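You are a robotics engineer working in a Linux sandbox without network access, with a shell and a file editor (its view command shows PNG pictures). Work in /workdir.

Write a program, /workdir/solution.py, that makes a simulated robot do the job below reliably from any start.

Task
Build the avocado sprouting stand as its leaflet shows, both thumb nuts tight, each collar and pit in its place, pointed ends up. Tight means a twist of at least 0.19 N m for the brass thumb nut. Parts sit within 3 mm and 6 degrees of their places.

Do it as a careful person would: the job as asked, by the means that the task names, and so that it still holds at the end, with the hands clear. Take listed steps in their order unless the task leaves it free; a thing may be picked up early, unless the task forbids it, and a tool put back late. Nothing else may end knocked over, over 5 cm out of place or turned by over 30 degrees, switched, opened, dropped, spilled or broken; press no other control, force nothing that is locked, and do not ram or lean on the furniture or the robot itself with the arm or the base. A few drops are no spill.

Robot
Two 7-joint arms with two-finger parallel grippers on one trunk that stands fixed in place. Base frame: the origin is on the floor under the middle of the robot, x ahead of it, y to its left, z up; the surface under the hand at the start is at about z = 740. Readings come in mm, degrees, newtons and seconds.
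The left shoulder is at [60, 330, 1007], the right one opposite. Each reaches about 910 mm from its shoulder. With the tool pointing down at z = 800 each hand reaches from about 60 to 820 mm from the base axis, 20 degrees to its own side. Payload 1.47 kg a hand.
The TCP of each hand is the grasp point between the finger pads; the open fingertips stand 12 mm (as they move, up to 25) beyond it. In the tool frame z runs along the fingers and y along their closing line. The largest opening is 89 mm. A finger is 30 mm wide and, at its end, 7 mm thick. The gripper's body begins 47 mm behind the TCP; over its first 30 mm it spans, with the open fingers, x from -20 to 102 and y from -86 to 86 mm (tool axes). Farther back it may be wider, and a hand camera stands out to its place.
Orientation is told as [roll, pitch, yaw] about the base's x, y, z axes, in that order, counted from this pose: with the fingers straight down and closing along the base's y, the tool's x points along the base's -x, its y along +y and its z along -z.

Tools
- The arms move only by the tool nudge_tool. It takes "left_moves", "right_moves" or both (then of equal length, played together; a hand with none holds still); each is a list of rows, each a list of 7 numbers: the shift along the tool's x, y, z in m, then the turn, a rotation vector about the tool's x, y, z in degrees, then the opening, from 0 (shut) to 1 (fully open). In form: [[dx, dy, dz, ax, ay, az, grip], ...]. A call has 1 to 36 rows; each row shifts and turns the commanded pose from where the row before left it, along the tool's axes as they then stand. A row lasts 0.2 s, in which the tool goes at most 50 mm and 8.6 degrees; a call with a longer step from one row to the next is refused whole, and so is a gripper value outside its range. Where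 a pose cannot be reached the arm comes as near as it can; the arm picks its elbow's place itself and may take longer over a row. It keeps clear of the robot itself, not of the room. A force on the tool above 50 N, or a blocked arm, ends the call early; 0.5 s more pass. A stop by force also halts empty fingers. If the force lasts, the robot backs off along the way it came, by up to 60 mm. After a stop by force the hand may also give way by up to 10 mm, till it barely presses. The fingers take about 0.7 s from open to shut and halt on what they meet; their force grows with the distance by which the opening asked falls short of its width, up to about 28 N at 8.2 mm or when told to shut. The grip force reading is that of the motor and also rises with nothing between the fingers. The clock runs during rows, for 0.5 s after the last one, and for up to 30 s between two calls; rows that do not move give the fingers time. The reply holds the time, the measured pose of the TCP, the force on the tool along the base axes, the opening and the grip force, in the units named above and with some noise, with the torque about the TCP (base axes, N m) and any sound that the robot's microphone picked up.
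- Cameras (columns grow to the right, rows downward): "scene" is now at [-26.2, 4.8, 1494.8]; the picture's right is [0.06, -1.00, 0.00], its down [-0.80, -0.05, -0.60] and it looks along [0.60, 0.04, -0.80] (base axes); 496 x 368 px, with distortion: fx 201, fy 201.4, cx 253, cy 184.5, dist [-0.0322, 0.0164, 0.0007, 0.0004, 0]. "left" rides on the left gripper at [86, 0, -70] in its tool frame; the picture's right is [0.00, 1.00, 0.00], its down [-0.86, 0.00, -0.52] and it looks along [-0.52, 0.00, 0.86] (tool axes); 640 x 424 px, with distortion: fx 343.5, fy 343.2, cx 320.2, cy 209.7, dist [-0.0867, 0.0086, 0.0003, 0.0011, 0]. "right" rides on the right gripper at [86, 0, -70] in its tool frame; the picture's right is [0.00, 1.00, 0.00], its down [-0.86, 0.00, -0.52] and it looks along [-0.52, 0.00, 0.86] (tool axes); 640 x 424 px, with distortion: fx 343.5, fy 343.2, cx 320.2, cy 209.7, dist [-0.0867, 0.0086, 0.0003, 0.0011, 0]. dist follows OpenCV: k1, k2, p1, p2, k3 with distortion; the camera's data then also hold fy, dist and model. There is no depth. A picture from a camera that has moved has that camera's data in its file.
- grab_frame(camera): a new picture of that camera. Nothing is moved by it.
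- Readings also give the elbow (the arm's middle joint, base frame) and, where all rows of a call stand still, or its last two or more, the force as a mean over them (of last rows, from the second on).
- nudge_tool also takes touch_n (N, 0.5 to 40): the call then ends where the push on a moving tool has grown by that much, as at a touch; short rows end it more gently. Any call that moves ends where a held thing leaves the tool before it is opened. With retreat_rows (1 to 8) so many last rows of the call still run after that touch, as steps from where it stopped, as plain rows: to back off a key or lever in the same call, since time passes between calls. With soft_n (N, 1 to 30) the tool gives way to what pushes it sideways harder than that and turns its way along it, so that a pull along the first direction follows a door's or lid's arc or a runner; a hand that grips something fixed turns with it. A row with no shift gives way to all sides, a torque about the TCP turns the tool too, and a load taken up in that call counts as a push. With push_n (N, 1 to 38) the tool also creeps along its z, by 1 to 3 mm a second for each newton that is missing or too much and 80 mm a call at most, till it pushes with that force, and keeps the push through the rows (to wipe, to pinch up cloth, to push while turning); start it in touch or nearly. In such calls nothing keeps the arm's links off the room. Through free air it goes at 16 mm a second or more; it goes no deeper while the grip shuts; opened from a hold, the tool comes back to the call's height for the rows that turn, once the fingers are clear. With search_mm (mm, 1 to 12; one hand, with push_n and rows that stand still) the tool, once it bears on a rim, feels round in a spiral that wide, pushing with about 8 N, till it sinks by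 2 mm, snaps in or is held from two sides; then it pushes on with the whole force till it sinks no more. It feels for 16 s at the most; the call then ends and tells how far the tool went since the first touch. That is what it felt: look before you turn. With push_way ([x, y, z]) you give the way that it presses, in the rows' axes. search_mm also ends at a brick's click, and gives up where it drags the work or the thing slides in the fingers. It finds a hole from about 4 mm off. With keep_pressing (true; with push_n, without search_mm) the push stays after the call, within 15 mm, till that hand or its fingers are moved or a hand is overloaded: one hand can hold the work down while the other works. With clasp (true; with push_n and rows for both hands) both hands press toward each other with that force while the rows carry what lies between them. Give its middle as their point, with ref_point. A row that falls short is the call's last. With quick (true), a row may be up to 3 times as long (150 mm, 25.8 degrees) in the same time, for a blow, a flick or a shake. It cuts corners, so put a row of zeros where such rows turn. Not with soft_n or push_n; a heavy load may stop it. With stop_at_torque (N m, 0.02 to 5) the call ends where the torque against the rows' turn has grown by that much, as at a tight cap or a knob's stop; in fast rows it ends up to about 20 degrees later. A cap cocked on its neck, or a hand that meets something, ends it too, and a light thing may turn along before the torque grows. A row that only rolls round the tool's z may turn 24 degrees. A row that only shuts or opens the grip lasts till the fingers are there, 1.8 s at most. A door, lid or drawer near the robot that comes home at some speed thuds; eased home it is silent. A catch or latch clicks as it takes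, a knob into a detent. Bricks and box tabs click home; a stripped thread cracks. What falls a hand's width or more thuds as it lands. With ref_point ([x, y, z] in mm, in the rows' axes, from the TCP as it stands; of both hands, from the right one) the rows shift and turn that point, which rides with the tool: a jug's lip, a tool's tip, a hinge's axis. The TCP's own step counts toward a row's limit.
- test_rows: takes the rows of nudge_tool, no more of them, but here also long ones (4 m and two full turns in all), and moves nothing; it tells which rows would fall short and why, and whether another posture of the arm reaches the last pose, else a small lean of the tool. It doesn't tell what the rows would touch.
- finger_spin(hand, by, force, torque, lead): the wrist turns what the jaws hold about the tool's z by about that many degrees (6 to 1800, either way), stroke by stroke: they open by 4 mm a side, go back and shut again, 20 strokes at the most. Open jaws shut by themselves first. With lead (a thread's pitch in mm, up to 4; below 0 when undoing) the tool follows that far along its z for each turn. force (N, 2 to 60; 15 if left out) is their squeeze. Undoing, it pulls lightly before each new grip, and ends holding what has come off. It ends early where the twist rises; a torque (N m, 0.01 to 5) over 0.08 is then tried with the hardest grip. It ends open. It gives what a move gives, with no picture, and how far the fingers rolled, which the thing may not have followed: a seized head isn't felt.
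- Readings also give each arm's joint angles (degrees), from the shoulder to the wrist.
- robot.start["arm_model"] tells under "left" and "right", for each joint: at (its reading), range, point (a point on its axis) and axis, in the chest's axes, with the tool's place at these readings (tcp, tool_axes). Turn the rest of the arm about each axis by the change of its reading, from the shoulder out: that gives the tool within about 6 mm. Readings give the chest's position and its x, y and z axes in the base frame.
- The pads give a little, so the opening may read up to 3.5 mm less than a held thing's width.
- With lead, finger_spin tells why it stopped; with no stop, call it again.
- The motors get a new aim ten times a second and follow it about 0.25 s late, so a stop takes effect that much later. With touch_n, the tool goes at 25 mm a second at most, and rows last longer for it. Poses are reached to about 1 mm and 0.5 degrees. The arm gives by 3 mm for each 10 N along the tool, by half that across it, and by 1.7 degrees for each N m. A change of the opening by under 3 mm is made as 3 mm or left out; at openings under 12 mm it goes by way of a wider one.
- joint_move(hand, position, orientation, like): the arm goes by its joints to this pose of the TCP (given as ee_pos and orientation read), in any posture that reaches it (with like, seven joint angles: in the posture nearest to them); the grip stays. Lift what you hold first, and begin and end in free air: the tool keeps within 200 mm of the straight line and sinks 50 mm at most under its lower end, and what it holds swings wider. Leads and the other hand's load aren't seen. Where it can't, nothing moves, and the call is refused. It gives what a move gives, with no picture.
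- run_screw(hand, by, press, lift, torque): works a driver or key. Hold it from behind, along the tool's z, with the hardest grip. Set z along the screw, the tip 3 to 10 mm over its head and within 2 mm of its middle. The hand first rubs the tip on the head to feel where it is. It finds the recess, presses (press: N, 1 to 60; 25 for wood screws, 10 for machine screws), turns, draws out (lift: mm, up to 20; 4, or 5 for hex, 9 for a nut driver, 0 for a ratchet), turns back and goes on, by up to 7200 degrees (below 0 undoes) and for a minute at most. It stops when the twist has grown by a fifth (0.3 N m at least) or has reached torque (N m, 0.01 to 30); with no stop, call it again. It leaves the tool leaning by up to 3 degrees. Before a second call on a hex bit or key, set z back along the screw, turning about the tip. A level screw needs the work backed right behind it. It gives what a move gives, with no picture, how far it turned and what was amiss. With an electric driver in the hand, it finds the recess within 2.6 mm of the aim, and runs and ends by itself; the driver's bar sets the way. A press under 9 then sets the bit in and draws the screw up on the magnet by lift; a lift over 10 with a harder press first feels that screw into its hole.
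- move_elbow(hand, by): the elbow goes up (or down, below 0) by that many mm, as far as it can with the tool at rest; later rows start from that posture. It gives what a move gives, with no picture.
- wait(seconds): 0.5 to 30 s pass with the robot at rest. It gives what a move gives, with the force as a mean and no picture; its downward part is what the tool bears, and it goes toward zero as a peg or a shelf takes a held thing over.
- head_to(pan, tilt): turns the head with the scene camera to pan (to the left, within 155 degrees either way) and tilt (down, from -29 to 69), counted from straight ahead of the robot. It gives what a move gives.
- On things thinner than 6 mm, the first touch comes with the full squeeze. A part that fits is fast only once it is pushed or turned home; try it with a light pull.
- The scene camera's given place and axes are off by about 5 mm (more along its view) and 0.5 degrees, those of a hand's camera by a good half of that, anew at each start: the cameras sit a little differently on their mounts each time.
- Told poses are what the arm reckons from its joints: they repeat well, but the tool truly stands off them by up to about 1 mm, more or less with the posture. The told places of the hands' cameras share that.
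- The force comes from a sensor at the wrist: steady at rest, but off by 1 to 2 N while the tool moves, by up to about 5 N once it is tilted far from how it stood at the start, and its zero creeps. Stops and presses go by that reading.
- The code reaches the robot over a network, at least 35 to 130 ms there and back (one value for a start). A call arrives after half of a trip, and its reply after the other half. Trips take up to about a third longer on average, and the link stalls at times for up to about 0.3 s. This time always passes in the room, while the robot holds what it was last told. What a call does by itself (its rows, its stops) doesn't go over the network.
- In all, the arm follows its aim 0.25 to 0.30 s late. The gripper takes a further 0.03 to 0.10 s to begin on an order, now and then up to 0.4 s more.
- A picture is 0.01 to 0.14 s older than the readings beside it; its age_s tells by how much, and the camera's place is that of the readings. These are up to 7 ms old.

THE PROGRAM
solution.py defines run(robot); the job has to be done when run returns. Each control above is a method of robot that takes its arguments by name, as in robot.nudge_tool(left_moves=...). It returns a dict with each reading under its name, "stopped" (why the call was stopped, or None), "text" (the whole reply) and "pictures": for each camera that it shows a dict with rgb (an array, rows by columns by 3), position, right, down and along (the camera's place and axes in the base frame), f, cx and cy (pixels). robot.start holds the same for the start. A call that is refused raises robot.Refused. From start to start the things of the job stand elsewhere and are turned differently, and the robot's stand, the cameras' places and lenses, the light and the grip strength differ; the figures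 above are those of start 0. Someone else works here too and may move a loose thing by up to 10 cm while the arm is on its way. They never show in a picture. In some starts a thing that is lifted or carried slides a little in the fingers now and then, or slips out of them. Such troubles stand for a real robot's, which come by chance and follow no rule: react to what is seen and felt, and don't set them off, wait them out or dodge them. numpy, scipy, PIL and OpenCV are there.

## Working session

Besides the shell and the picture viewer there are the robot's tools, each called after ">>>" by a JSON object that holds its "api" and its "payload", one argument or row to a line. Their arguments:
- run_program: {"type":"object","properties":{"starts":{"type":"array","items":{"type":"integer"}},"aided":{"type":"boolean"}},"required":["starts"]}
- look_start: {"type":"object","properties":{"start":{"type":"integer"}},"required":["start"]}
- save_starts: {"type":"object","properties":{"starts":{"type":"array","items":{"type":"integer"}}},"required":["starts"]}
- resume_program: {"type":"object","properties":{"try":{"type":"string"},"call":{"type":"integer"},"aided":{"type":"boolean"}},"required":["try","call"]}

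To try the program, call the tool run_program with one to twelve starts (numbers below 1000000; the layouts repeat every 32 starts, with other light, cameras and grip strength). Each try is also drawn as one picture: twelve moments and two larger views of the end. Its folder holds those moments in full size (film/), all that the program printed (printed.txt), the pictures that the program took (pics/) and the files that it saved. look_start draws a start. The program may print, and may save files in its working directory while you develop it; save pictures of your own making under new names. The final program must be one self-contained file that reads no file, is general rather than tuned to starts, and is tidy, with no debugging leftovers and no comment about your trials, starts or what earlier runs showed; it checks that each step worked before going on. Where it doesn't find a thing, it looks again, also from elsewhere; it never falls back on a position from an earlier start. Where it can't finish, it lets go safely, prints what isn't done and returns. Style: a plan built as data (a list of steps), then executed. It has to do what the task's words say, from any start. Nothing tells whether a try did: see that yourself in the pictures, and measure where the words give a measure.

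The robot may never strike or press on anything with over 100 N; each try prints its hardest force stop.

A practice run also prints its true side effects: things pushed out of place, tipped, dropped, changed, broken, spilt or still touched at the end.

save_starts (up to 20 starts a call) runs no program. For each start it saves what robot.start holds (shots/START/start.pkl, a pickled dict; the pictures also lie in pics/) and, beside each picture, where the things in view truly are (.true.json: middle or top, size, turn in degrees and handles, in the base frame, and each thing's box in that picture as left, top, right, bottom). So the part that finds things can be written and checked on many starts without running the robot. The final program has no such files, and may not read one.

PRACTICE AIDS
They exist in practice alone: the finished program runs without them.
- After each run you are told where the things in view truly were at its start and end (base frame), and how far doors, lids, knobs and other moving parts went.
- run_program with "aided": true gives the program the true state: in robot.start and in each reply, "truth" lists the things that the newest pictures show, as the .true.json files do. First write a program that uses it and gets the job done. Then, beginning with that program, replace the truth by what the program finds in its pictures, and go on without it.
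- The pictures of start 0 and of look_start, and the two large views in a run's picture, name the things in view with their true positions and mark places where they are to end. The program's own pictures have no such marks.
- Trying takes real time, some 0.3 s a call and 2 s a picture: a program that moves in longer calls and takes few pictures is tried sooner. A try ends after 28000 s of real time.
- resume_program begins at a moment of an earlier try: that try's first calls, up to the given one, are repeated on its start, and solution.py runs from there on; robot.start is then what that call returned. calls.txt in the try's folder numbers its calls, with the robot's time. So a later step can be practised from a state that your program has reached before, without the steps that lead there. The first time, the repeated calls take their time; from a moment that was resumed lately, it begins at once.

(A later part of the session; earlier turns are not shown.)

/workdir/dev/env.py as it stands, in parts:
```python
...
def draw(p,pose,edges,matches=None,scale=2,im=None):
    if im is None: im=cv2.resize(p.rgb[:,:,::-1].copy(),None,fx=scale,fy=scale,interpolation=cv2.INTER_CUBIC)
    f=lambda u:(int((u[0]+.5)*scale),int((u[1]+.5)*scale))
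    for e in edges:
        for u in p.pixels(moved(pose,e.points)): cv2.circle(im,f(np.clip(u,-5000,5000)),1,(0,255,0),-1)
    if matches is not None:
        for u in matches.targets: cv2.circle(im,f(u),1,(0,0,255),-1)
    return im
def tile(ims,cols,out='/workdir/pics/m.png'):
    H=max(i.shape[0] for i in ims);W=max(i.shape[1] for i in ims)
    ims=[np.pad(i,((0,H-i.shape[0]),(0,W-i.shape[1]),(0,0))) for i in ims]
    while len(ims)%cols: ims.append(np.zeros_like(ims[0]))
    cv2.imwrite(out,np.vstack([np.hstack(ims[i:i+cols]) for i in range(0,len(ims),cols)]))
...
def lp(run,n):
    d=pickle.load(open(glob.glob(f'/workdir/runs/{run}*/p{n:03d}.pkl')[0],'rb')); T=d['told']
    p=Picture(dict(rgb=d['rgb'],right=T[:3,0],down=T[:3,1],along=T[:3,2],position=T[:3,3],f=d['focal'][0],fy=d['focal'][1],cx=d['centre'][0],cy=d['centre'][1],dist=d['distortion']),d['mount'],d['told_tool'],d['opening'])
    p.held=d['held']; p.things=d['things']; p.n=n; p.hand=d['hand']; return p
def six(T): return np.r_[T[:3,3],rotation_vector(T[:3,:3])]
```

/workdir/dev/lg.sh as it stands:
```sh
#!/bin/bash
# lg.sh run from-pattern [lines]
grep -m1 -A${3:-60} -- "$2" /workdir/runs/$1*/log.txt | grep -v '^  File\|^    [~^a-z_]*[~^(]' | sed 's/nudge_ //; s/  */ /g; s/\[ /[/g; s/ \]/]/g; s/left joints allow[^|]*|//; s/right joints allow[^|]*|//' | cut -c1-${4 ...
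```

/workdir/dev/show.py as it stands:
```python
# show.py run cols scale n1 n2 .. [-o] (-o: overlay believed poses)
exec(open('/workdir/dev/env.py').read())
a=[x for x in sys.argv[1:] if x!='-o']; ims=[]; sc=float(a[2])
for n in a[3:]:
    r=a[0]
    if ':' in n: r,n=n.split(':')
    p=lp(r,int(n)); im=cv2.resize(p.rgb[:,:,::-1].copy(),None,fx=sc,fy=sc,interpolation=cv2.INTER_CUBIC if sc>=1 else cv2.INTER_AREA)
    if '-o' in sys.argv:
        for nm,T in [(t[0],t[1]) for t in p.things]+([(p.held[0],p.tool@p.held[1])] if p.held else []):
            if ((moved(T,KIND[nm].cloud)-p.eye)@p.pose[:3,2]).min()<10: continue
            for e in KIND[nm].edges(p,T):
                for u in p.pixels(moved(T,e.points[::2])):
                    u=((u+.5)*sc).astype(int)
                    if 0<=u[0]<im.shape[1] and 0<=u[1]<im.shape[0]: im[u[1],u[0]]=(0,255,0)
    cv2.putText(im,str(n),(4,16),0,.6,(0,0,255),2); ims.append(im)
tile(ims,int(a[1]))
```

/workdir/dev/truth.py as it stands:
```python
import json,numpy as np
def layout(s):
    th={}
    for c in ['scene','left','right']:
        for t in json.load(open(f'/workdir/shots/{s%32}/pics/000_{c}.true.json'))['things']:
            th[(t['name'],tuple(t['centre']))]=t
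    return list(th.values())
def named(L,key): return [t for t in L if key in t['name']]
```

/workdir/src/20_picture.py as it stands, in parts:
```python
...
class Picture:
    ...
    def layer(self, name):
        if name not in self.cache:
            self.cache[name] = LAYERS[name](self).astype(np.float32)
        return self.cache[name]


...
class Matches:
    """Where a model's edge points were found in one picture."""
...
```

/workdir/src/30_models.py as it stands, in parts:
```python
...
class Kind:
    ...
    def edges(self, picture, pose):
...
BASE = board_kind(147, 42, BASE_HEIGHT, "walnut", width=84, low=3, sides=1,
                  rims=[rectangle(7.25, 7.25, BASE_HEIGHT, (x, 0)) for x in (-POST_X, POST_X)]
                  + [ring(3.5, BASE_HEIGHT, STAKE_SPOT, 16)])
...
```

View /workdir/runs/012_start2/film.png

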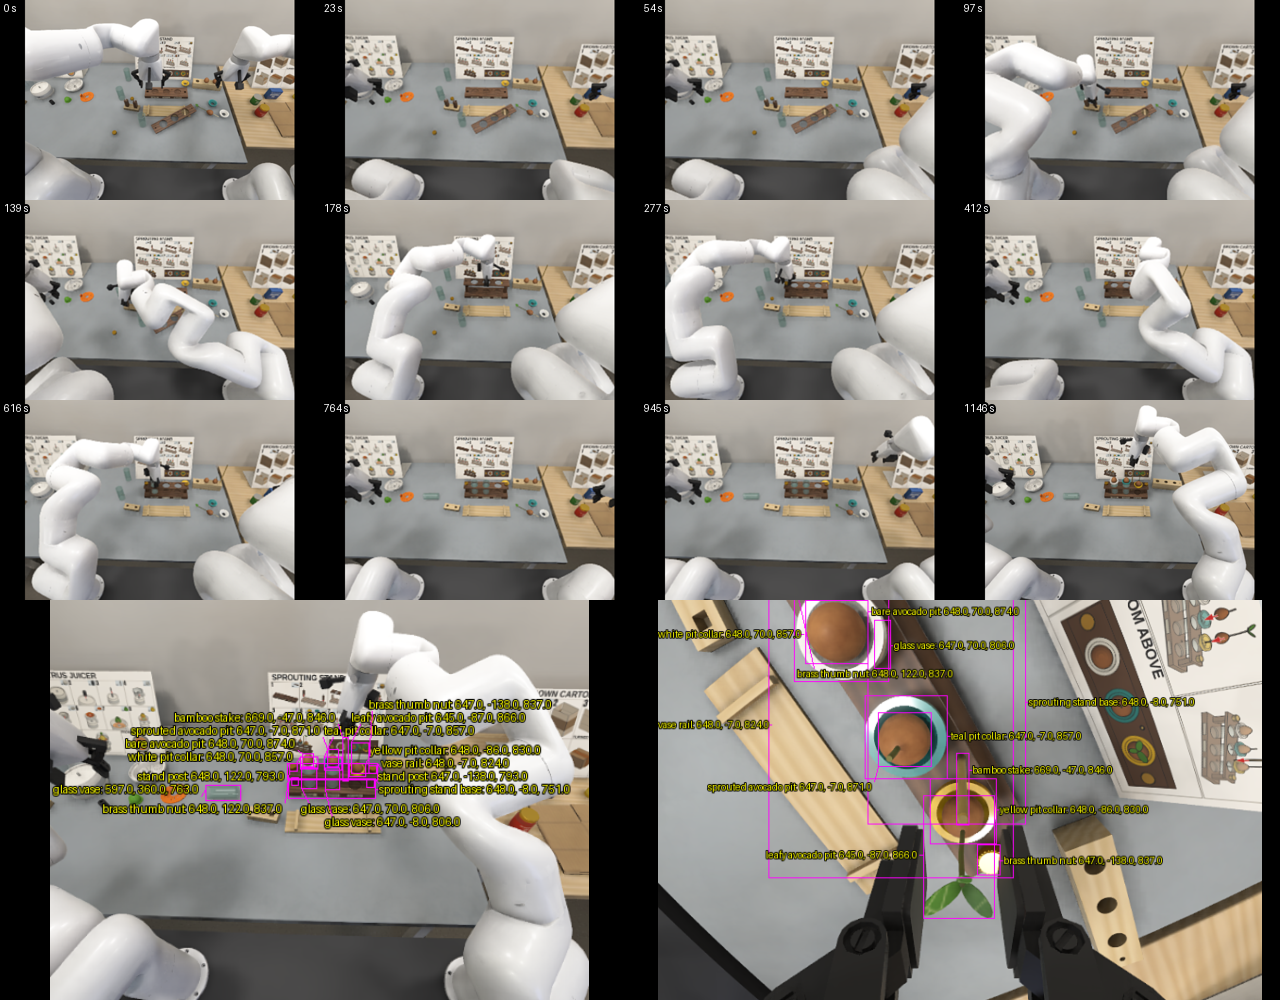

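```bash
cd /workdir && dev/lg.sh 012_start2 'STEP 5' 55 200; echo ....; dev/lg.sh 012_start2 'STEP 8' 24 200
```

```text
STEP 5 the vase at NEW t572.6 cpu 21
 #153 t577 r n16 p[340.3 -471.2 1071.4] a[160.3 15.2 0.1] F[-0.5 -0.3 0.4] w49.7 q[-74 -54 28 140 32 79 -37]
 #154 t581 l n12 p[401.7 127.5 895.4] a[146.1 0.2 -0.] F[-0.1 0.6 0.] w67.7 q[22 -8 9 139 2 50 -5]
 fit VASE p[51] ag0.79 at[400.9 126.8 740.3] d[-0.6 0.4 -0.] r[-0. 0. -3.6]
 #156 t582 l n1 p[400.9 127.1 879.9] a[142.4 -0.1 0.3] F[0.5 0.3 0.] w67.7 
 #157 t584 l n1 {'touch_n': 6} p[400.9 127. 839.6] a[142.4 0.2 -0.] F[0.1 0.1 -0.1] w67.7 
 fit VASE p[52] ag0.80 at[401.1 126.9 740.3] d[0.2 0. 0.] r[-0. 0. -1.9]
 #159 t585 l n2 p[400.8 127. 839.7] a[142.4 0.2 0.1] F[0. 0.2 0.1] w46.1 
 fit VASE p[53] ag0.77 at[400. 127.8 739.5] d[-0.8 0.6 -0.9] r[0.3 0.3 -0.]
 #161 t586 l n1 p[400.3 127.8 849.4] a[142.4 0.2 -0.] F[0.2 0.2 -1.1] w46.1 
 fit VASE p[54] ag0.90 at[400.3 126.7 750.3] d[0.3 -0.6 0.1] r[0.1 0.4 0.]
 #163 t590 l n10 p[648.3 69.4 936.3] a[119.8 -0.2 -0.1] F[0.3 0.4 -1.8] w46.1 q[19 37 7 70 -5 73 -34]
 fit VASE p[55] ag0.33 at[645.4 74.9 834.6] d[-1.3 2.3 -2.2] r[2.3 1.3 0.]
 fit STAND p[55] ag0.62 at[647.9 -8.7 740.] d[-0. -1.4 -0.] r[-0. 0. -0.]
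 #165 t592 l n4 p[647.8 68.9 935.3] a[119.8 -0.2 0.] F[0.2 0.1 -1.9] w46.1 
 home [648. 69.3 857.4]
 #166 t593 l n1 p[648. 68.6 932.4] a[119.8 0.2 0.1] F[0.4 0.6 -1.6] w46.1 
 #167 t594 l n2 {'touch_n': 4} p[648.5 69.2 926.9] a[119.8 0.2 0.1] F[0.3 0.8 -1.] w46.1 STOP row 1: touch 
 #168 t616 l n2 {'push_n': 8, 'search_mm': 2.5, 'push_way': [-0.0, -0.0, 1.0]} p[646.4 69.4 855.1] a[120.1 0.7 -0.6] F[5.3 2.9 4.4] w46.1 
  the left tool went since the first touch: [-2.2, 0.0, -3.5] M [0.0, -0.21, 0.06]
 #169 t617 l n1 {'touch_n': 4} p[646.2 69.5 855.] a[120.1 0.6 -0.5] F[1.3 1.5 0.4] w46.1 STOP row 1: touch 
 #170 t618 l n2 p[646.2 69.4 855.] a[120.1 0.6 -0.5] F[0.4 0.3 0.] w68.4 
 #171 t619 l n3 p[645.8 69.8 910.2] a[120.1 0.7 -0.5] F[0.3 0.2 -0.4] w68.4 
 fit STAND p[56] ag0.68 at[647.3 -7.7 740.] d[-0.6 1. 0.] r[0. -0. -0.1]
STEP 6 the vase at SPROUTED t619.2 cpu 22
 #173 t622 l n9 p[597.1 292. 896.5] a[-177.7 9.9 0.] F[0.7 -0.4 0.] w68.4 q[10 11 -6 118 0 41 7]
 fit VASE p[57] ag0.96 at[599.2 291.6 740.7] d[0.2 -0. 0.3] r[-0. -0. -0.8]
 #175 t623 l n1 p[596.9 291.6 882.] a[-178.6 10. -0.] F[0.7 0. 0.2] w68.4 
 #176 t625 l n1 {'touch_n': 6} p[597.1 291.2 842.4] a[-178.5 10. 0.] F[1. -0.1 0.5] w68.4 
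 fit VASE p[58] ag0.90 at[598.7 291.5 741.] d[-0.5 -0.1 0.3] r[0. 0. 15.]
 #178 t627 l n2 p[597.1 291.3 842.4] a[-178.5 10. 0.] F[0.9 0.5 0.4] w45.7 
 fit VASE p[59] ag0.77 at[591.9 293.6 738.4] d[-3. 1. -2.8] r[0.9 2.9 -0.]
 #180 t628 l n1 p[597.6 291.3 852.1] a[-178.6 10. -0.] F[0.7 -0.3 -0.9] w45.7 
 fit VASE p[60] ag0.63 at[594.6 293.1 748.7] d[-2. 0.7 -1.9] r[0.7 1.9 0.]
 #182 t629 l n14 p[596.7 291.4 965.8] a[-178.5 10. 0.] F[0.6 0.1 -0.2] w36.4 STOP row 4: the held thing left the tool q[10 6 -5 113 -1 51 6]
TROUBLE the left hand did not get to its pose (stopped in row 4 (left hand): the held thing left the tool; the commanded pose is now the measured one)
TROUBLE the part slipped out of the fingers
 #183 t632 l n8 p[782.8 278.8 896.9] a[174.2 9.8 -0.1] F[0.6 -0.7 -0.1] w68.4 q[6 50 -3 57 3 63 -3]
 fit VASE p[61] ag0.94 at[785.4 279.5 740.4] d[0.2 1. 0.1] r[-0. -0. -2.7]
 #185 t633 l n1 p[782.9 279.6 881.5] a[171.7 9.9 -0.1] F[0.7 0. 0.2] w68.4 
 #186 t635 l n1 {'touch_n': 6} p[783.1 279.7 841.4] a[171.2 9.9 -0.1] F[0.7 -0.3 0.3] w68.4 
 fit VASE p[62] ag0.93 at[785.3 279.5 740.7] d[-0.1 -0.1 0.3] r[0. -0. 1.5]
 #188 t636 l n2 p[783.1 279.7 841.4] a[171.2 9.9 -0.1] F[0.8 -0.4 0.4] w46.1 
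 fit VASE p[63] ag0.94 at[785.3 279.7 742.1] d[1. -0.2 1.1] r[0.2 0.6 0.]
 #190 t638 l n1 p[783.2 279.8 851.3] a[171.2 9.9 -0.1] F[0.2 -0.1 -0.9] w46.1 
 fit VASE p[64] ag0.98 at[785.7 279.8 751.9] d[1.1 -0.2 1.1] r[0.1 0.6 0.]
 #192 t641 l n14 p[645.9 -5.7 941.5] a[134.7 10.2 -0.] F[0.2 -0.3 -0.7] w46.1 q[23 35 9 75 -3 60 -15]
 fit VASE p[65] ag0.54 at[642.9 -4.9 839.6] d[-1.4 0.5 -1.2] r[1.6 2.6 0.]
 fit STAND p[65] ag0.62 at[647.1 -7.6 740.] d[-0.2 0. -0.] r[0. 0. 0.2]
 #194 t643 l n4 p[645.2 -5.9 940.4] a[135.2 10. -0.] F[1.1 -0.3 -1.7] w46.1 
 home [645.4 -5.9 858.7]
 #195 t644 l n1 p[645.6 -6.1 934.4] a[135.2 10.1 -0.] F[0.4 -0.2 -0.6] w46.1 
 #196 t648 l n2 {'touch_n': 4} p[645.7 -6.4 857.4] a[135.2 10.3 -0.] F[1.2 -0.4 0.2] w46.1 STOP row 2: touch 
 #197 t649 l n2 p[645.7 -6.4 857.4] a[135.2 10.3 -0.] F[0.7 -0.3 0.4] w68.4 
 #198 t650 l n3 p[646. -6.2 911.6] a[135.2 10.2 -0.] F[0.7 -0.3 -0.1] w68.4 
 fit STAND p[66] ag0.75 at[647.6 -8. 740.] d[0.5 -0.3 -0.] r[-0. 0. -0.1]
....
STEP 8 the white collar t980.2 cpu 33
 #423 t983 r n10 p[413. -330. 1046.3] a[-179.7 31. 0.2] F[0.2 0. 0.1] w49.7 q[113 -110 -30 147 -85 129 60]
 #424 t986 r joint_ n0 p[412.8 -329.5 1046.] a[-180. 31.1 0.] F[0.5 -0.3 0.6] w49.7 
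 #425 t988 r n9 p[482.5 -373.3 822.3] a[158.3 9.6 0.2] F[-0.1 -0.8 0.1] w78.1 q[-10 1 4 146 -7 24 23]
 fit white p[163] ag0.71 at[483.8 -372.4 740.6] d[1. 0.2 -0.2] r[-0. -0. 0.7]
 #427 t989 r n1 p[484.2 -372.8 808.5] a[159.2 10.1 -0.] F[0.4 -0.4 0.1] w78.1 
 #428 t992 r n1 {'touch_n': 6} p[484.1 -372.4 767.2] a[159.2 10.1 -0.] F[0.3 -0.5 -0.2] w77.8 
 fit white p[164] ag0.48 at[483.1 -372.2 740.6] d[-0.7 0.2 0.] r[0. -0. -3.]
 #430 t993 r n2 p[483.9 -372.3 767.2] a[159.2 10.1 -0.] F[0.2 -0.4 0.2] w55.4 
 fit white p[165] ag0.72 at[482.3 -371.8 741.6] d[-1.1 0.3 0.9] r[-3. -7.6 0.]
 #432 t994 r n1 p[483.2 -372.1 777.4] a[159.2 10.1 -0.] F[0.1 -0.6 -0.4] w55.4 
 fit white p[166] ag0.62 at[481.8 -371.9 751.5] d[-1. 0.3 0.8] r[-3. -7.6 -0.]
 #434 t998 r n17 p[648.3 70.5 891.1] a[-150.2 9.9 0.1] F[0.7 -0.6 -1.1] w55.4 q[22 48 20 65 -18 60 13]
 fit white p[167] ag0.44 at[647.7 70. 864.3] d[0.2 0.1 -0.] r[0.3 -0.5 -0.]
 fit STAND p[167] ag0.83 at[647.5 -7.9 740.] d[-0.1 0. -0.] r[-0. 0. -0.1]
 #436 t1000 r n4 p[648.9 70.4 892.] a[-150.3 9.9 0.] F[0.4 -0.4 -0.8] w55.4 
 home [648.6 70.5 877.5]
 #437 t1001 r n1 p[648.8 70.7 892.8] a[-150.2 9.9 -0.] F[0.5 -0.2 -0.5] w55.4 
 #438 t1003 r n1 {'touch_n': 4} p[649.2 71.4 882.6] a[-150.3 10. 0.] F[0.4 -0.7 0.7] w55.4 STOP row 1: touch 
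 #439 t1006 r n2 {'push_n': 8, 'search_mm': 2.5, 'push_way': [-0.17, -0.0, 0.98]} p[648.2 70.6 874.8] a[-150.2 10. 0.2] F[0.5 -0.6 0.6] w55.1 STOP row 2: it sank and bears again, or is held from two s
  the right tool went since the first touch: [-0.9, -1.0, -8.0] | stopped in row 2 (right hand): it sank and bears again, or is held from two sides; the commanded pose is now the measured one M [0.06,
 #440 t1006 r n1 {'touch_n': 4} p[648.4 70.7 874.9] a[-150.2 10.1 0.3] F[0.5 -0.6 0.6] w55.1 STOP row 1: touch 
 #441 t1008 r n2 p[648.4 70.7 874.7] a[-150.2 10.1 0.3] F[0.6 -0.3 -0.1] w78.1 
 #442 t1009 r n3 p[647.9 70.3 928.8] a[-150.2 10. 0.2] F[0.3 -0.1 -0.5] w78.1 
 fit STAND p[168] ag0.88 at[647.9 -7.7 740.] d[0.3 0.2 0.] r[-0. 0. 0.]
```

```bash
cd /workdir && dev/lg.sh 012_start2 'STEP 11' 90 190
```

```text
STEP 11 the bare pit t1053.0 cpu 36
 #478 t1055 r n7 p[722.4 -292.8 884.1] a[-142.2 10.1 0.2] F[0.2 -0.2 0.4] w56.9 
 fit bare p[181] ag1.00 at[723.8 -290. 787.7] d[-0.7 0.9 0.1] r[0. -0. 0.4]
 #480 t1056 r n1 p[721.4 -291.5 866.6] a[-141.9 9.9 0.] F[0.6 -0.3 -0.2] w56.9 
 #481 t1058 r n1 {'touch_n': 6} p[721.6 -291.6 826.3] a[-141.9 9.9 -0.1] F[0.4 -0.3 -0.3] w56.5 
 fit bare p[182] ag0.98 at[724.4 -290.9 788.3] d[0.6 -0.9 0.6] r[0. -0. -0.7]
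 #483 t1060 r n2 p[721.6 -291.9 826.5] a[-142. 9.9 -0.] F[0.7 -1.2 -0.1] w34.9 
 fit bare p[183] ag0.70 at[722.6 -290.9 788.7] d[-0.3 -0.2 0.3] r[-2.8 3.6 0.]
 #485 t1061 r n2 p[721.7 -290.7 841.1] a[-142. 9.9 -0.1] F[0.5 -0.4 -0.6] w34.9 
 fit bare p[184] ag0.94 at[724.3 -288.7 804.7] d[0.4 0.2 1.7] r[-0.2 0.4 -0.]
 #487 t1065 r n14 p[645.5 69.1 916.5] a[-150. 10.3 -0.1] F[0.1 -0.3 0.6] w34.9 q[24 45 18 65 -15 62 12]
 fit bare p[185] ag1.00 at[648.2 70.4 879.] d[0.4 0.1 1.4] r[0.4 -0.6 -0.]
 fit STAND p[185] ag0.85 at[647.3 -8. 740.] d[-0.7 0.3 -0.] r[-0. 0. -0.]
 #489 t1067 r n4 p[644.7 67.8 912.7] a[-150. 10.1 -0.] F[0.4 -0.4 -0.7] w34.9 
 home [645.1 68.6 896.2]
 #490 t1068 r n2 p[644.8 67.8 945.1] a[-150. 10.2 -0.] F[0.3 -0.2 -0.6] w34.9 
 #491 t1071 r n2 {'touch_n': 4} p[645.1 68.4 892.4] a[-150.5 10. -0.] F[0.3 -0.4 0.4] w34.9 STOP row 2: touch 
 #492 t1072 r n2 p[645.1 68.4 892.4] a[-150.5 10. -0.] F[0.5 -0.3 -0.2] w57.6 
 #493 t1073 r n3 p[643.6 69. 946.3] a[-150.5 9.9 -0.1] F[0.4 -0.5 -0.5] w57.6 
 fit STAND p[186] ag0.82 at[648. -7.9 740.] d[0.7 0. -0.] r[-0. 0. 0.]
STEP 12 the sprouted pit t1073.4 cpu 37
 #495 t1078 r n16 p[718.1 -348.3 883.1] a[112.5 10.2 -0.] F[-0.2 -0.7 -0.1] w57.6 q[7 39 -8 77 -5 60 71]
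 fit sprouted p[187] ag0.90 at[717.9 -349.3 787.8] d[0.4 1.3 0.3] r[0. -0. -0.3]
 #497 t1079 r n1 p[717.8 -346.7 866.9] a[112.1 10.1 0.2] F[-0.2 -0.8 -0.7] w57.6 
 #498 t1081 r n1 {'touch_n': 6} p[717.9 -347. 827.2] a[112.1 10.1 0.2] F[-0.2 -0.8 -0.7] w57.6 
 fit sprouted p[188] ag0.80 at[717.7 -349.8 788.1] d[-0.2 -0.5 0.3] r[0. -0. 0.8]
 #500 t1082 r n2 p[717.7 -347.5 827.3] a[112.1 9.7 -0.] F[-0.5 -0.9 -0.4] w34.9 
 fit sprouted p[189] ag0.84 at[718.6 -349.6 790.7] d[0.1 -0.6 2.5] r[2.5 -0.2 -0.]
 #502 t1084 r n4 p[717.7 -346.8 869.8] a[112. 9.6 -0.] F[-0.2 -0.7 -0.6] w34.9 
 fit sprouted p[190] ag0.84 at[718.6 -349. 832.7] d[0.1 -0.6 2.3] r[2.4 -0.4 -0.]
 #504 t1088 r n18 p[644.7 -9.2 943.4] a[-150. 10.1 -0.] F[0.4 -0.4 -0.7] w33.1 q[18 33 15 79 -9 59 4]
 fit sprouted p[191] ag0.90 at[648.2 -7.4 901.2] d[1.6 0.9 -2.7] r[-0.1 0.3 -0.]
 fit STAND p[191] ag0.86 at[647.4 -8.3 740.] d[-0.6 -0.4 -0.] r[-0. 0. -0.1]
 #506 t1090 r n4 p[644.8 -10.8 942.8] a[-150.1 10. -0.] F[0.5 -0.4 -1.3] w33.1 
 home [645.4 -9.5 897.2]
 #507 t1091 r n1 p[644.8 -9.1 946.3] a[-150.1 10.1 0.] F[0.5 -0.3 -0.6] w33.1 
 #508 t1094 r n2 {'touch_n': 4} p[645. -9.4 897.2] a[-150.1 10. -0.] F[0.1 0.1 -0.2] w33.1 STOP row 2: touch 
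 #509 t1096 r n2 p[645.1 -9.4 897.2] a[-150.1 10. -0.] F[0.3 -0.3 -0.4] w57.2 
 #510 t1097 r n3 p[645.1 -9.7 951.8] a[-150.1 10. -0.1] F[0.5 -0.3 -0.6] w57.2 
 fit STAND p[192] ag0.79 at[647.8 -7.4 740.] d[0.4 0.9 0.] r[-0. 0. 0.1]
STEP 13 the leafy pit t1096.8 cpu 38
 #512 t1100 r n11 p[496.7 -271.7 826.1] a[-124.7 -23.6 -5.8] F[-0.3 -1.5 -1.] w57.2 q[0 22 14 112 -17 70 -32]
 fit leafy p[193] ag0.94 at[476.6 -298.2 758.8] d[0.6 1.3 -0.1] r[1.1 -0.6 0.1]
 #514 t1101 r n1 p[497.4 -271.3 811.4] a[-124.7 -22.5 -6.] F[-0.2 -1.3 -0.8] w57.2 
 #515 t1103 r n1 {'touch_n': 6} p[497.9 -270.8 771.3] a[-124.7 -22.5 -6.] F[-0.3 -1.5 -1.1] w57.2 
 fit leafy p[194] ag0.74 at[476.4 -298.5 759.8] d[-0.1 -0.4 1.] r[-0.1 0.1 -0.6]
 #517 t1105 r n2 p[498. -270.9 771.5] a[-124.6 -22. -6.3] F[-0.1 -1.7 -0.7] w34.9 
 fit leafy p[195] ag0.67 at[476. -298. 758.9] d[-0.4 0.1 -0.9] r[0.2 -0.2 -0.4]
 #519 t1106 r n2 p[497.7 -270.8 792.2] a[-124.5 -22. -6.4] F[-0.5 -1.9 -1.3] w34.9 
 fit leafy p[196] ag0.68 at[475.1 -298.8 779.5] d[-0.9 -0.6 -1.1] r[0.5 -0.3 -0.4]
 #521 t1111 r n19 p[634.3 -88.5 946.9] a[-165. 70.2 -0.2] F[1.5 -0.3 -0.6] w34.9 q[-22 48 65 128 30 -64 -53]
 fit leafy p[197] ag0.73 at[648. -84.6 914.] d[0.7 0.4 1.4] r[0.7 -1.5 -0.]
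 fit STAND p[197] ag1.00 at[647.7 -9.2 740.] d[-0.1 -1.8 -0.] r[-0. 0. 0.1]
 #523 t1113 r n4 p[634.8 -90.3 946.8] a[-165. 70.2 -0.2] F[1.7 -0.5 -0.6] w34.9 
 home [635. -90.5 892.5]
 #524 t1114 r n1 p[634.6 -90.3 941.8] a[-164.7 70. 0.4] F[1.7 -0.6 -0.7] w34.9 
 #525 t1117 r n2 {'touch_n': 4} p[634.4 -90.4 884.4] a[-164.7 70. 0.5] F[1.3 -0.7 -0.7] w34.9 
 #526 t1118 r n2 p[634.5 -90.2 884.5] a[-165.2 70. 0.5] F[1.2 -0.5 -0.3] w57.6 
 #527 t1119 r n3 p[584.6 -103.4 903.3] a[-165.2 70. 0.5] F[1.7 -0.3 -0.6] w57.6 
 fit STAND p[198] ag0.71 at[647.3 -9.1 740.] d[-0.4 0.1 -0.] r[-0. 0. -0.3]
STEP 14 the stake t1119.1 cpu 39
 #529 t1125 r n13 p[711.3 -387. 1009.2] a[172.2 9.8 -0.1] F[0.3 -0.5 -0.4] w28.4 q[30 39 -55 73 34 74 -14]
 fit STAKE p[199] ag1.00 at[713.9 -385.3 752.2] d[0.9 1.2 -0.] r[0. 0. 5.]
 #531 t1126 r n1 p[711.1 -385.8 995.9] a[177.7 10. -0.1] F[0.5 -0.4 -0.5] w28.4 
 #532 t1128 r n1 {'touch_n': 6} p[711.3 -384.9 955.] a[177.7 9.9 -0.1] F[0.4 -0.7 -0.6] w28.4 
 fit STAKE p[200] ag0.95 at[714.6 -385.7 752.2] d[0.6 -0.4 -0.] r[-0. 0. 3.9]
 #534 t1129 r n2 p[711.2 -384.7 954.7] a[177.7 9.9 -0.1] F[0.4 -0.8 -0.7] w6.1 
 fit STAKE p[201] ag0.92 at[704.4 -384.9 752.4] d[0.1 -0. 0.1] r[-0.1 3.4 0.]
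 #536 t1131 r n5 p[711.1 -385. 1005.2] a[177.6 9.9 -0.1] F[0.5 -0.1 -0.7] w6.1 
 fit STAKE p[202] ag1.00 at[716.4 -385.5 801.3] d[-1.6 0. -1.5] r[-0.2 -1.1 -0.]
 #538 t1136 r n17 p[666.4 -51.2 1038.6] a[-120.4 10. -0.] F[0.6 -0.2 -0.6] w6.1 q[44 40 -40 58 32 83 -49]
 fit STAKE p[203] ag0.48 at[670.1 -44.6 836.2] d[-0.1 -0.1 0.1] r[1. -0.7 -0.]
 fit STAND p[203] ag0.83 at[647.7 -8. 740.] d[0.4 1.1 -0.] r[-0. 0. 0.2]
 #540 t1138 r n6 p[666.6 -50.4 1040.3] a[-120.4 10.1 0.1] F[0.4 -0.4 -0.2] w6.1 
 home [666.7 -50.3 946.5]
 #541 t1138 r n1 p[667. -49.4 1035.7] a[-120. 10. 0.1] F[0.5 -0.3 -0.7] w6.1 
 #542 t1143 r n3 {'touch_n': 4} p[667.7 -49.8 948.4] a[-120. 10.1 0.] F[0.5 -0.1 0.] w6.1 STOP row 3: touch 
 #543 t1144 r n2 p[666.7 -50.1 948.7] a[-120. 10.1 0.] F[0.6 -0.4 -0.4] w28.1 
 #544 t1146 r n3 p[667.2 -50. 1003.3] a[-120. 10.1 0.] F[0.6 -0.1 -0.7] w28.1 
 fit STAND p[204] ag0.81 at[647.5 -4.8 740.] d[-0.2 3.3 -0.] r[0. 0. -0.2]
```

```bash
cd /workdir && dev/lg.sh 012_start5 'STEP 1 ' 72 200 | sed 's/q\[.*//'
```

```text
STEP 1 the post at the IN LEAF end t127.1 cpu 17
 #59 t131 l n13 p[540.4 249.4 874.6] a[175.5 9.8 0.1] F[0.3 0.1 -0.3] w42.0 
 fit POST p[23] ag0.94 at[541.8 249.1 744.5] d[-0.9 0. -0.2] r[0. 0. -2.8]
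 #61 t132 l n1 p[538.9 249. 859.1] a[172.7 10. 0.1] F[-0.3 -0.3 -0.3] w42.0 
 #62 t134 l n1 {'touch_n': 6} p[539.7 249.9 819.9] a[172.7 10. 0.1] F[0.1 -0.3 -0.2] w42.0 
 fit POST p[24] ag1.00 at[542. 249.1 744.1] d[0.2 0. -0.4] r[0. 0. -0.]
 #64 t135 l n2 p[539.7 249.7 819.8] a[172.7 10. 0.1] F[0.1 -0.5 -0.1] w20.0 
 fit POST p[25] ag1.00 at[541.7 249.4 743.1] d[-0.7 0.2 -0.9] r[0. -0.1 0.]
 #66 t136 l n3 p[539.2 249.8 845.7] a[172.7 10. 0.1] F[0. -0.3 -0.5] w20.0 
 fit POST p[26] ag1.00 at[541.2 249.2 769.6] d[-0.4 0.1 -0.5] r[0. 0.1 0.]
 #68 t140 l n12 p[635.4 -129.5 849.1] a[-178.7 10.2 -0.2] F[0. -0.1 -0.8] w20.0 
 fit POST p[27] ag0.98 at[637.6 -129.5 773.1] d[-0.5 0.1 -0.5] r[0. 0.1 0.]
 fit BASE p[27] ag0.57 at[633.8 0.9 740.] d[-0.8 -0.4 -0.] r[0. -0. -0.8]
 #70 t142 l n4 p[632.5 -129.7 848.6] a[-179.2 9.9 -0.1] F[0.1 -0.1 -0.7] w20.0 
 home [632.9 -129.1 822.7]
 #71 t144 l n1 p[633. -129.5 842.] a[-179.2 9.9 -0.] F[0. -0.2 -0.5] w20.0 
 #72 t145 l n1 {'touch_n': 4} p[633.2 -127.9 836.4] a[-179.2 9.9 -0.1] F[0.5 -0.1 -0.1] w20.0 STOP row 1: touch 
 #73 t162 l n2 {'push_n': 8, 'search_mm': 2.5, 'push_way': [-0.17, -0.0, 0.98]} p[631.5 -128.3 834.] a[-178.5 10.5 0.8] F[1.2 -2.4 8.3] w20.0 
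  the left tool went since the first touch: [-1.9, 0.6, -2.1] M [-0.15, 0.0, 0.0]
 #74 t163 l n1 {'touch_n': 4} p[631.2 -128.3 833.7] a[-178.5 10.6 0.8] F[0.1 0.2 0.7] w20.0 STOP row 1: touch 
 #75 t180 l n2 {'push_n': 8, 'search_mm': 2.5, 'push_way': [-0.17, -0.0, 0.98]} p[629. -129.1 831.3] a[-177.1 11.6 1.] F[4.1 1.5 6.8] w20.0 
  the left tool went since the first touch: [-2.1, -0.7, -2.6] M [0.16, -0.28, -0.02]
 #76 t182 l n2 p[624.4 -129.8 840.6] a[-178. 10.5 0.8] F[0.1 0. -0.6] w20.0 
 #77 t183 l n4 p[633.1 -129.2 848.4] a[-179.2 10.2 0.2] F[-0.3 0.1 -0.5] w20.0 
 fit POST p[28] ag1.00 at[631.8 -129.3 775.] d[-2. 0.2 2.6] r[0.1 2.5 0.]
 fit BASE p[28] ag0.57 at[634.2 1.4 740.] d[0.4 0.4 -0.] r[0. -0. -0.1]
 #79 t185 l n4 p[632.7 -128.9 848.7] a[-179.3 10.1 -0.] F[-0.5 -0.3 -1.1] w20.0 
 home [633.1 -128.6 822.7]
 #80 t186 l n1 p[633.2 -128.8 841.9] a[-179.3 10.1 0.1] F[-0.2 -0.5 -0.3] w20.0 
 #81 t187 l n1 {'touch_n': 4} p[633.7 -128.8 831.1] a[-179.3 10.1 0.1] F[-0.1 0.4 0.2] w20.0 STOP row 1: touch 
 #82 t205 l n2 {'push_n': 8, 'search_mm': 2.5, 'push_way': [-0.17, -0.0, 0.98]} p[631.5 -128.5 828.8] a[-178.9 10.7 0.6] F[2. -2.3 7.9] w20.0 
  the left tool went since the first touch: [-2.0, 0.4, -2.2] M [-0.08, -0.08, -0.01]
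 #83 t206 l n1 {'touch_n': 4} p[631.3 -128.5 828.8] a[-178.9 10.7 0.6] F[-0.3 -0.1 0.4] w20.0 STOP row 1: touch 
 #84 t223 l n2 {'push_n': 8, 'search_mm': 2.5, 'push_way': [-0.17, -0.0, 0.98]} p[630. -127.9 827.4] a[-178.6 11.4 1.2] F[3.2 -2.8 7.4] w20.0 
  the left tool went since the first touch: [-1.5, 0.7, -1.6] M [-0.08, -0.24, 0.0]
 #85 t224 l n2 p[626.9 -125.2 839.1] a[-178.7 10.4 0.7] F[-0.5 -0.6 -0.8] w20.0 
 #86 t226 l n4 p[632.6 -128.7 849.] a[-179.2 10.2 -0.] F[-0.4 -0.7 -1.2] w20.0 
 fit POST p[29] ag0.48 at[629.8 -128.6 775.6] d[-4.2 -0. 2.4] r[-0. 1.8 -0.]
 fit BASE p[29] ag0.59 at[633.7 1.4 740.] d[-0.4 -0. -0.] r[0. -0. -0.]
 #88 t227 l n4 p[632.3 -128.9 847.9] a[-179.2 10.2 -0.] F[-0.3 0. -1.3] w20.0 
 home [632.6 -128.7 822.7]
 #89 t228 l n1 p[633.2 -129. 842.2] a[-179.7 10.3 0.1] F[-0.4 -0.3 -1.] w20.0 
 #90 t230 l n1 {'touch_n': 4} p[633.1 -129.1 826.9] a[-179.7 10.2 0.] F[-0.2 -0.3 -0.1] w20.0 STOP row 1: touch 
 #91 t247 l n2 {'push_n': 8, 'search_mm': 2.5, 'push_way': [-0.17, -0.0, 0.98]} p[632.7 -128.5 824.7] a[179.5 10.2 0.6] F[-3.1 -3.1 8.3] w20.0 
  the left tool went since the first touch: [-0.4, 0.5, -2.1] M [-0.14, 0.14, 0.03]
 #92 t248 l n1 {'touch_n': 4} p[634.1 -128.2 823.5] a[179.6 10.5 0.7] F[-0.4 0. -0.4] w20.0 STOP row 1: touch 
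 #93 t250 l n2 p[634.1 -128.2 823.5] a[179.6 10.5 0.7] F[-0.3 -0.2 -0.4] w42.0 
 #94 t251 l n3 p[634.7 -128.3 879.] a[179.6 10.5 0.7] F[-0.4 -0.2 -0.5] w42.0 
 fit BASE p[30] ag0.59 at[633.7 1. 740.] d[-0. -0.4 -0.] r[0. 0. 0.1]
STEP 2 the rail t251.0 cpu 18
 #96 t257 l n19 p[341.7 468.7 1071.1] a[-160.3 14.9 -0.1] F[-0.5 0.1 -0.5] w42.0 
 #97 t263 r n24 p[469.8 -226.1 817.6] a[-72.1 -0.1 0.1] F[0.1 0.1 -0.5] w72.0 
 fit RAIL p[31] ag0.98 at[458. -187.5 740.3] d[-0. 0.4 0.3] r[0.1 -0.2 0.]
 #99 t264 r n1 p[469.3 -224.3 802.6] a[-72.1 -0.1 0.1] F[0. 0.4 -0.1] w72.0 
 #100 t267 r n1 {'touch_n': 6} p[469.7 -224.5 762.5] a[-72.1 -0.1 0.1] F[0. 0.1 0.1] w72.0 
 fit RAIL p[32] ag0.92 at[457.9 -187.3 739.8] d[-0.2 0.2 -0.5] r[-0.1 -0.1 0.]
 #102 t268 r n2 p[469.7 -224.6 762.5] a[-72.1 -0.1 0.2] F[-0.1 0. 0.4] w60.0 
 fit RAIL p[33] ag0.91 at[457.8 -187.3 739.9] d[0.1 -0.1 0.] r[-0.1 -0.1 -0.]
 #104 t270 r n5 p[469.4 -223.9 813.6] a[-72.1 -0.2 0.2] F[-0.1 0. -0.8] w60.0 
 fit RAIL p[34] ag0.92 at[457.6 -186.5 790.7] d[0.1 -0.1 0.] r[-0.1 0. -0.1]
 #106 t273 r n9 p[559.7 -37.9 872.7] a[-89.1 0.2 -0.1] F[0.2 0.7 -0.8] w60.0 
 fit RAIL p[35] ag0.65 at[559. 1.1 849.6] d[-0.2 -0.4 -0.7] r[-0.4 0.1 0.1]
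 fit BASE p[35] ag0.91 at[634.8 1.1 740.] d[1.1 0.1 0.] r[-0. -0. 0.7]
 #108 t274 r n4 p[636.2 -39.1 872.] a[-88.9 -0.3 -0.1] F[0. -0.1 -1.1] w60.0 
 home [635.7 -38.1 842.6]
 #109 t275 r n1 p[635.8 -38. 865.7] a[-88.9 -0.2 -0.1] F[0.1 0. -0.6] w60.0 
 #110 t277 r n1 {'touch_n': 4} p[635.9 -37.8 835.7] a[-88.8 0.3 -0.] F[-0.3 -0.1 0.9] w60.0 
 #111 t278 r n2 p[635.8 -38.1 834.9] a[-88.8 -0.2 0.] F[0.1 0.1 0.] w81.6 
 #112 t280 r n3 p[635.7 -37.9 888.7] a[-88.7 -0.2 -0.1] F[0.5 -0.2 -0.6] w81.6 
 fit STAND p[36] ag0.19 at[638. 1.2 740.] d[3.2 0.1 -0.] r[-0. 0. -0.1]
STEP 3 the thumb nut at the NEW end t279.5 cpu 19
 #114 t285 r n21 p[340.1 -470.6 1069.4] a[160.1 15.1 -0.3] F[0.3 0.4 0.3] w81.6 
 #115 t289 l n14 p[395.9 199.3 823.8] a[163.2 -0.2 0.1] F[-0.4 -0.1 -0.4] w46.0 
```

View /workdir/runs/012_start5/film.png

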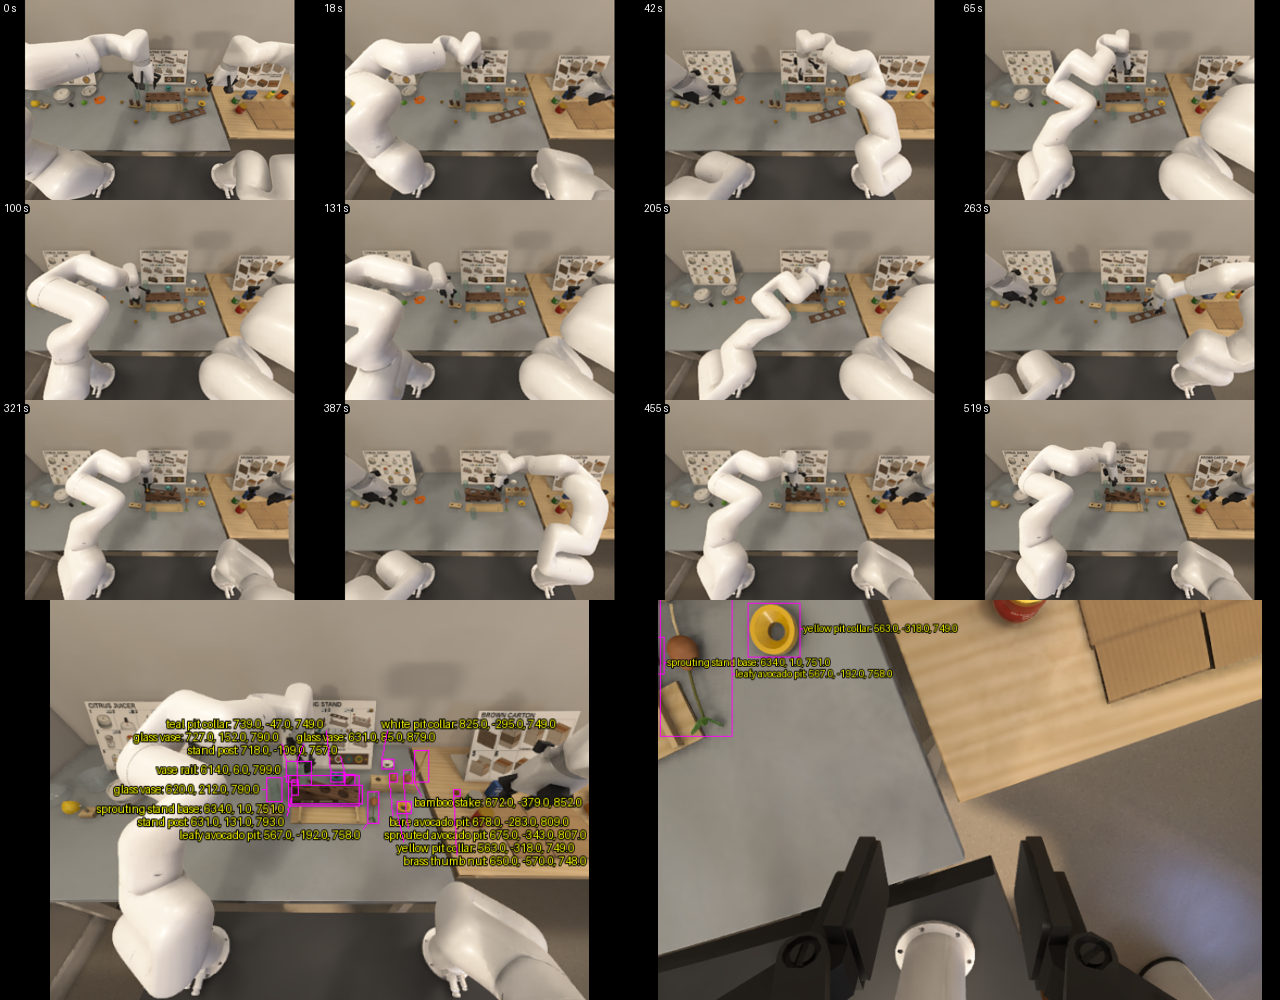

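```bash
cd /workdir && python dev/show.py 012_start5 2 1 21 27 28 30 -o; dev/lg.sh 012_start5 'STEP 0 ' 24 200 | grep -v '^ #' ; dev/lg.sh 012_start5 'STOCK' 0 900; python - <<'E'
exec(open('/workdir/dev/env.py').read())
for n in (17,21,22,27,28,30,36):
    p=lp('012_start5',n); print(n,[six(t[1]) for t in p.things if t[0]=='BASE'])
E
```

```text
STEP 0 the post at the NEW end t74.2 cpu 16
 fit POST p[17] ag0.93 at[535.7 194.1 744.4] d[0.5 0.3 -0.1] r[-0. -0. -1.8]
 fit POST p[18] ag0.96 at[535.5 194.4 744.1] d[-0.3 0.3 -0.3] r[0. -0. -0.1]
 fit POST p[19] ag0.90 at[535.5 194.7 743.3] d[0.1 0.5 -0.5] r[-0.2 0. 0.]
 fit POST p[20] ag0.95 at[535.3 192.8 770.8] d[0.1 0.5 0.5] r[-1.3 0.1 0.]
 fit POST p[21] ag1.00 at[628.8 132. 771.9] d[0. 0.4 -0.5] r[-0.2 -0. -0.]
 fit BASE p[21] ag1.00 at[634.4 1.9 740.] d[-0.1 0.1 -0.] r[-0. -0. -0.]
 home [628.8 130.8 820.1]
  the left tool went since the first touch: [2.2, -0.3, -0.9] M [0.22, -0.02, -0.02]
 fit BASE p[22] ag1.00 at[634.6 1.3 740.] d[0.2 -0.6 0.] r[0. 0. -1.]
STEP 1 the post at the IN LEAF end t127.1 cpu 17
STOCK [('LEAFLET', 813, -1, 741), ('BASE', 634, 2, 740), ('RAIL', 458, -188, 740), ('POST', 543, 249, 745), ('POST', 535, 194, 745), ('HOLDER', 539, 221, 740), ('RACK', 677, -293, 741), ('bare', 678, -283, 788), ('sprouted', 675, -343, 788), ('STAKE', 673, -378, 753), ('leafy', 608, -191, 757), ('white', 826, -295, 741), ('teal', 739, -47, 740), ('yellow', 563, -318, 741), ('NUT', 396, 199, 740), ('NUT', 577, 343, 740), ('REST', 526, -2, 741), ('VASE', 436, 69, 740), ('VASE', 727, 153, 740), ('VASE', 620, 213, 740)] [array([2.4, 2.4, 2.6, -0.4, 0. , 0.1, 0.2, 0. , -0.2]), array([3.9, 0.4, -0.4, -0. , 0.1, 0.2, -0.2, -0. , -0.7])]
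17 [array([634.49,   1.77, 740.  ,   0.  ,   0.  , -87.53])]
21 [array([634.49,   1.77, 740.  ,   0.  ,   0.  , -87.53])]
22 [array([634.36,   1.86, 740.  ,  -0.  ,  -0.  , -87.53])]
27 [array([634.59,   1.31, 740.  ,  -0.  ,  -0.  , -88.55])]
28 [array([633.78,   0.95, 740.  ,  -0.  ,  -0.  , -89.37])]
30 [array([633.73,   1.36, 740.  ,   0.  ,  -0.  , -89.46])]
36 [array([634.81,   1.09, 740.  ,   0.  ,  -0.  , -88.66])]
```

View /workdir/pics/m.png

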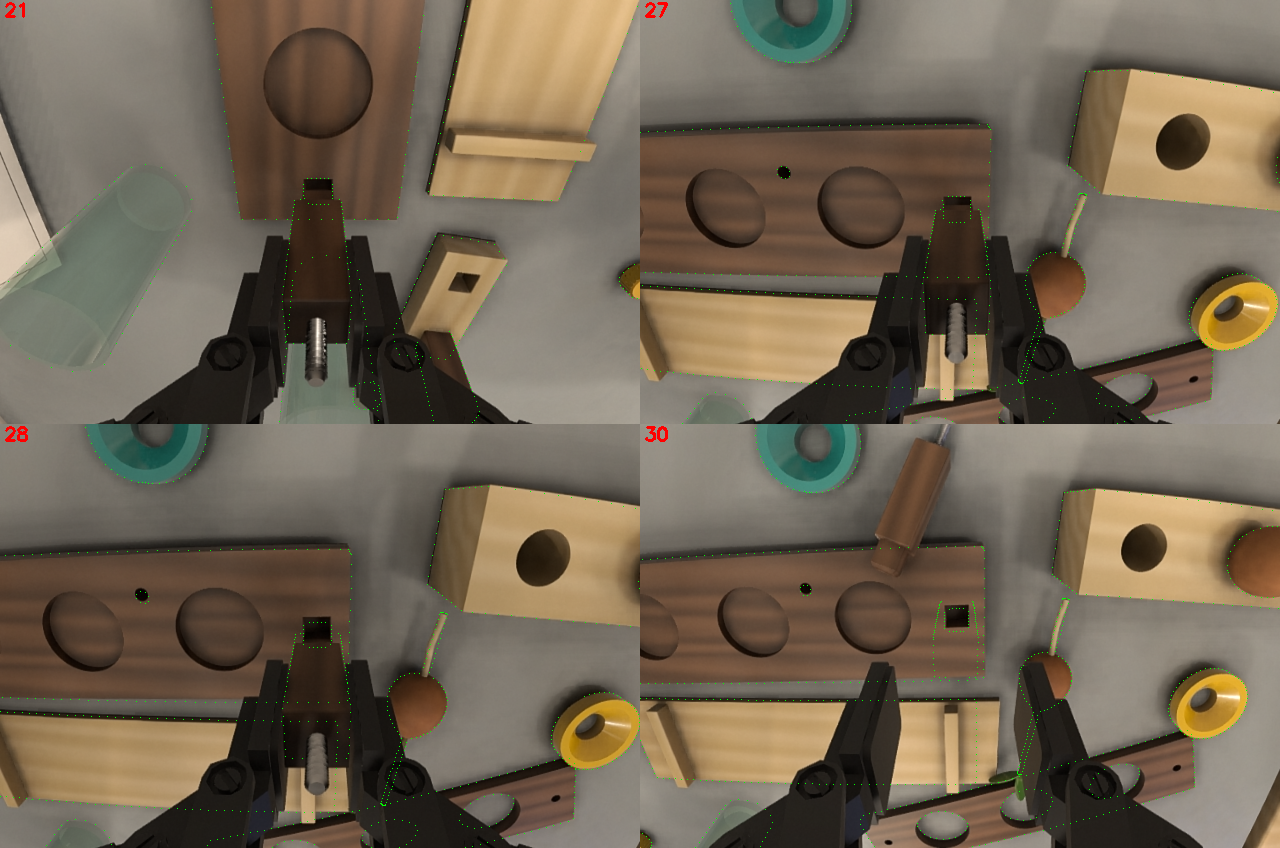

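```bash
cd /workdir && cat > dev/t_base.py <<'E'
exec(open('/workdir/dev/env.py').read())
ims=[]
for n in (27,):
    p=lp('012_start5',n); q=lp('012_start5',n+1); B=[t[1] for t in q.things if t[0]=='BASE'][0]
    m=Matches(p,B,BASE.edges(p,B),3)
    im=draw(p,B,BASE.edges(p,B),m,3); ims.append(im[330:860,0:1120])
    L=cv2.resize((p.layer('walnut')*255).astype(np.uint8),None,fx=3,fy=3); ims.append(cv2.cvtColor(L,8)[330:860,0:1120])
    print(p.rgb[116:134,250], p.layer('walnut')[116:134,250])
tile(ims,1)
E
python dev/t_base.py | tr '\n' ' '
```

```text
[[ 83  79  73]  [ 67  63  58]  [ 52  49  44]  [ 47  43  39]  [ 42  39  34]  [ 37  35  31]  [ 35  34  29]  [ 30  27  22]  [ 33  28  23]  [ 55  47  40]  [ 60  52  43]  [ 61  51  43]  [ 59  48  40]  [ 67  53  42]  [ 88  69  54]  [108  85  67]  [110  84  65]  [108  82  63]] [0.   0.   0.   0.   0.   0.   0.   0.   0.17 0.21 0.22 0.39 0.61 0.83 0.96 1.   1.   1.  ] 
```

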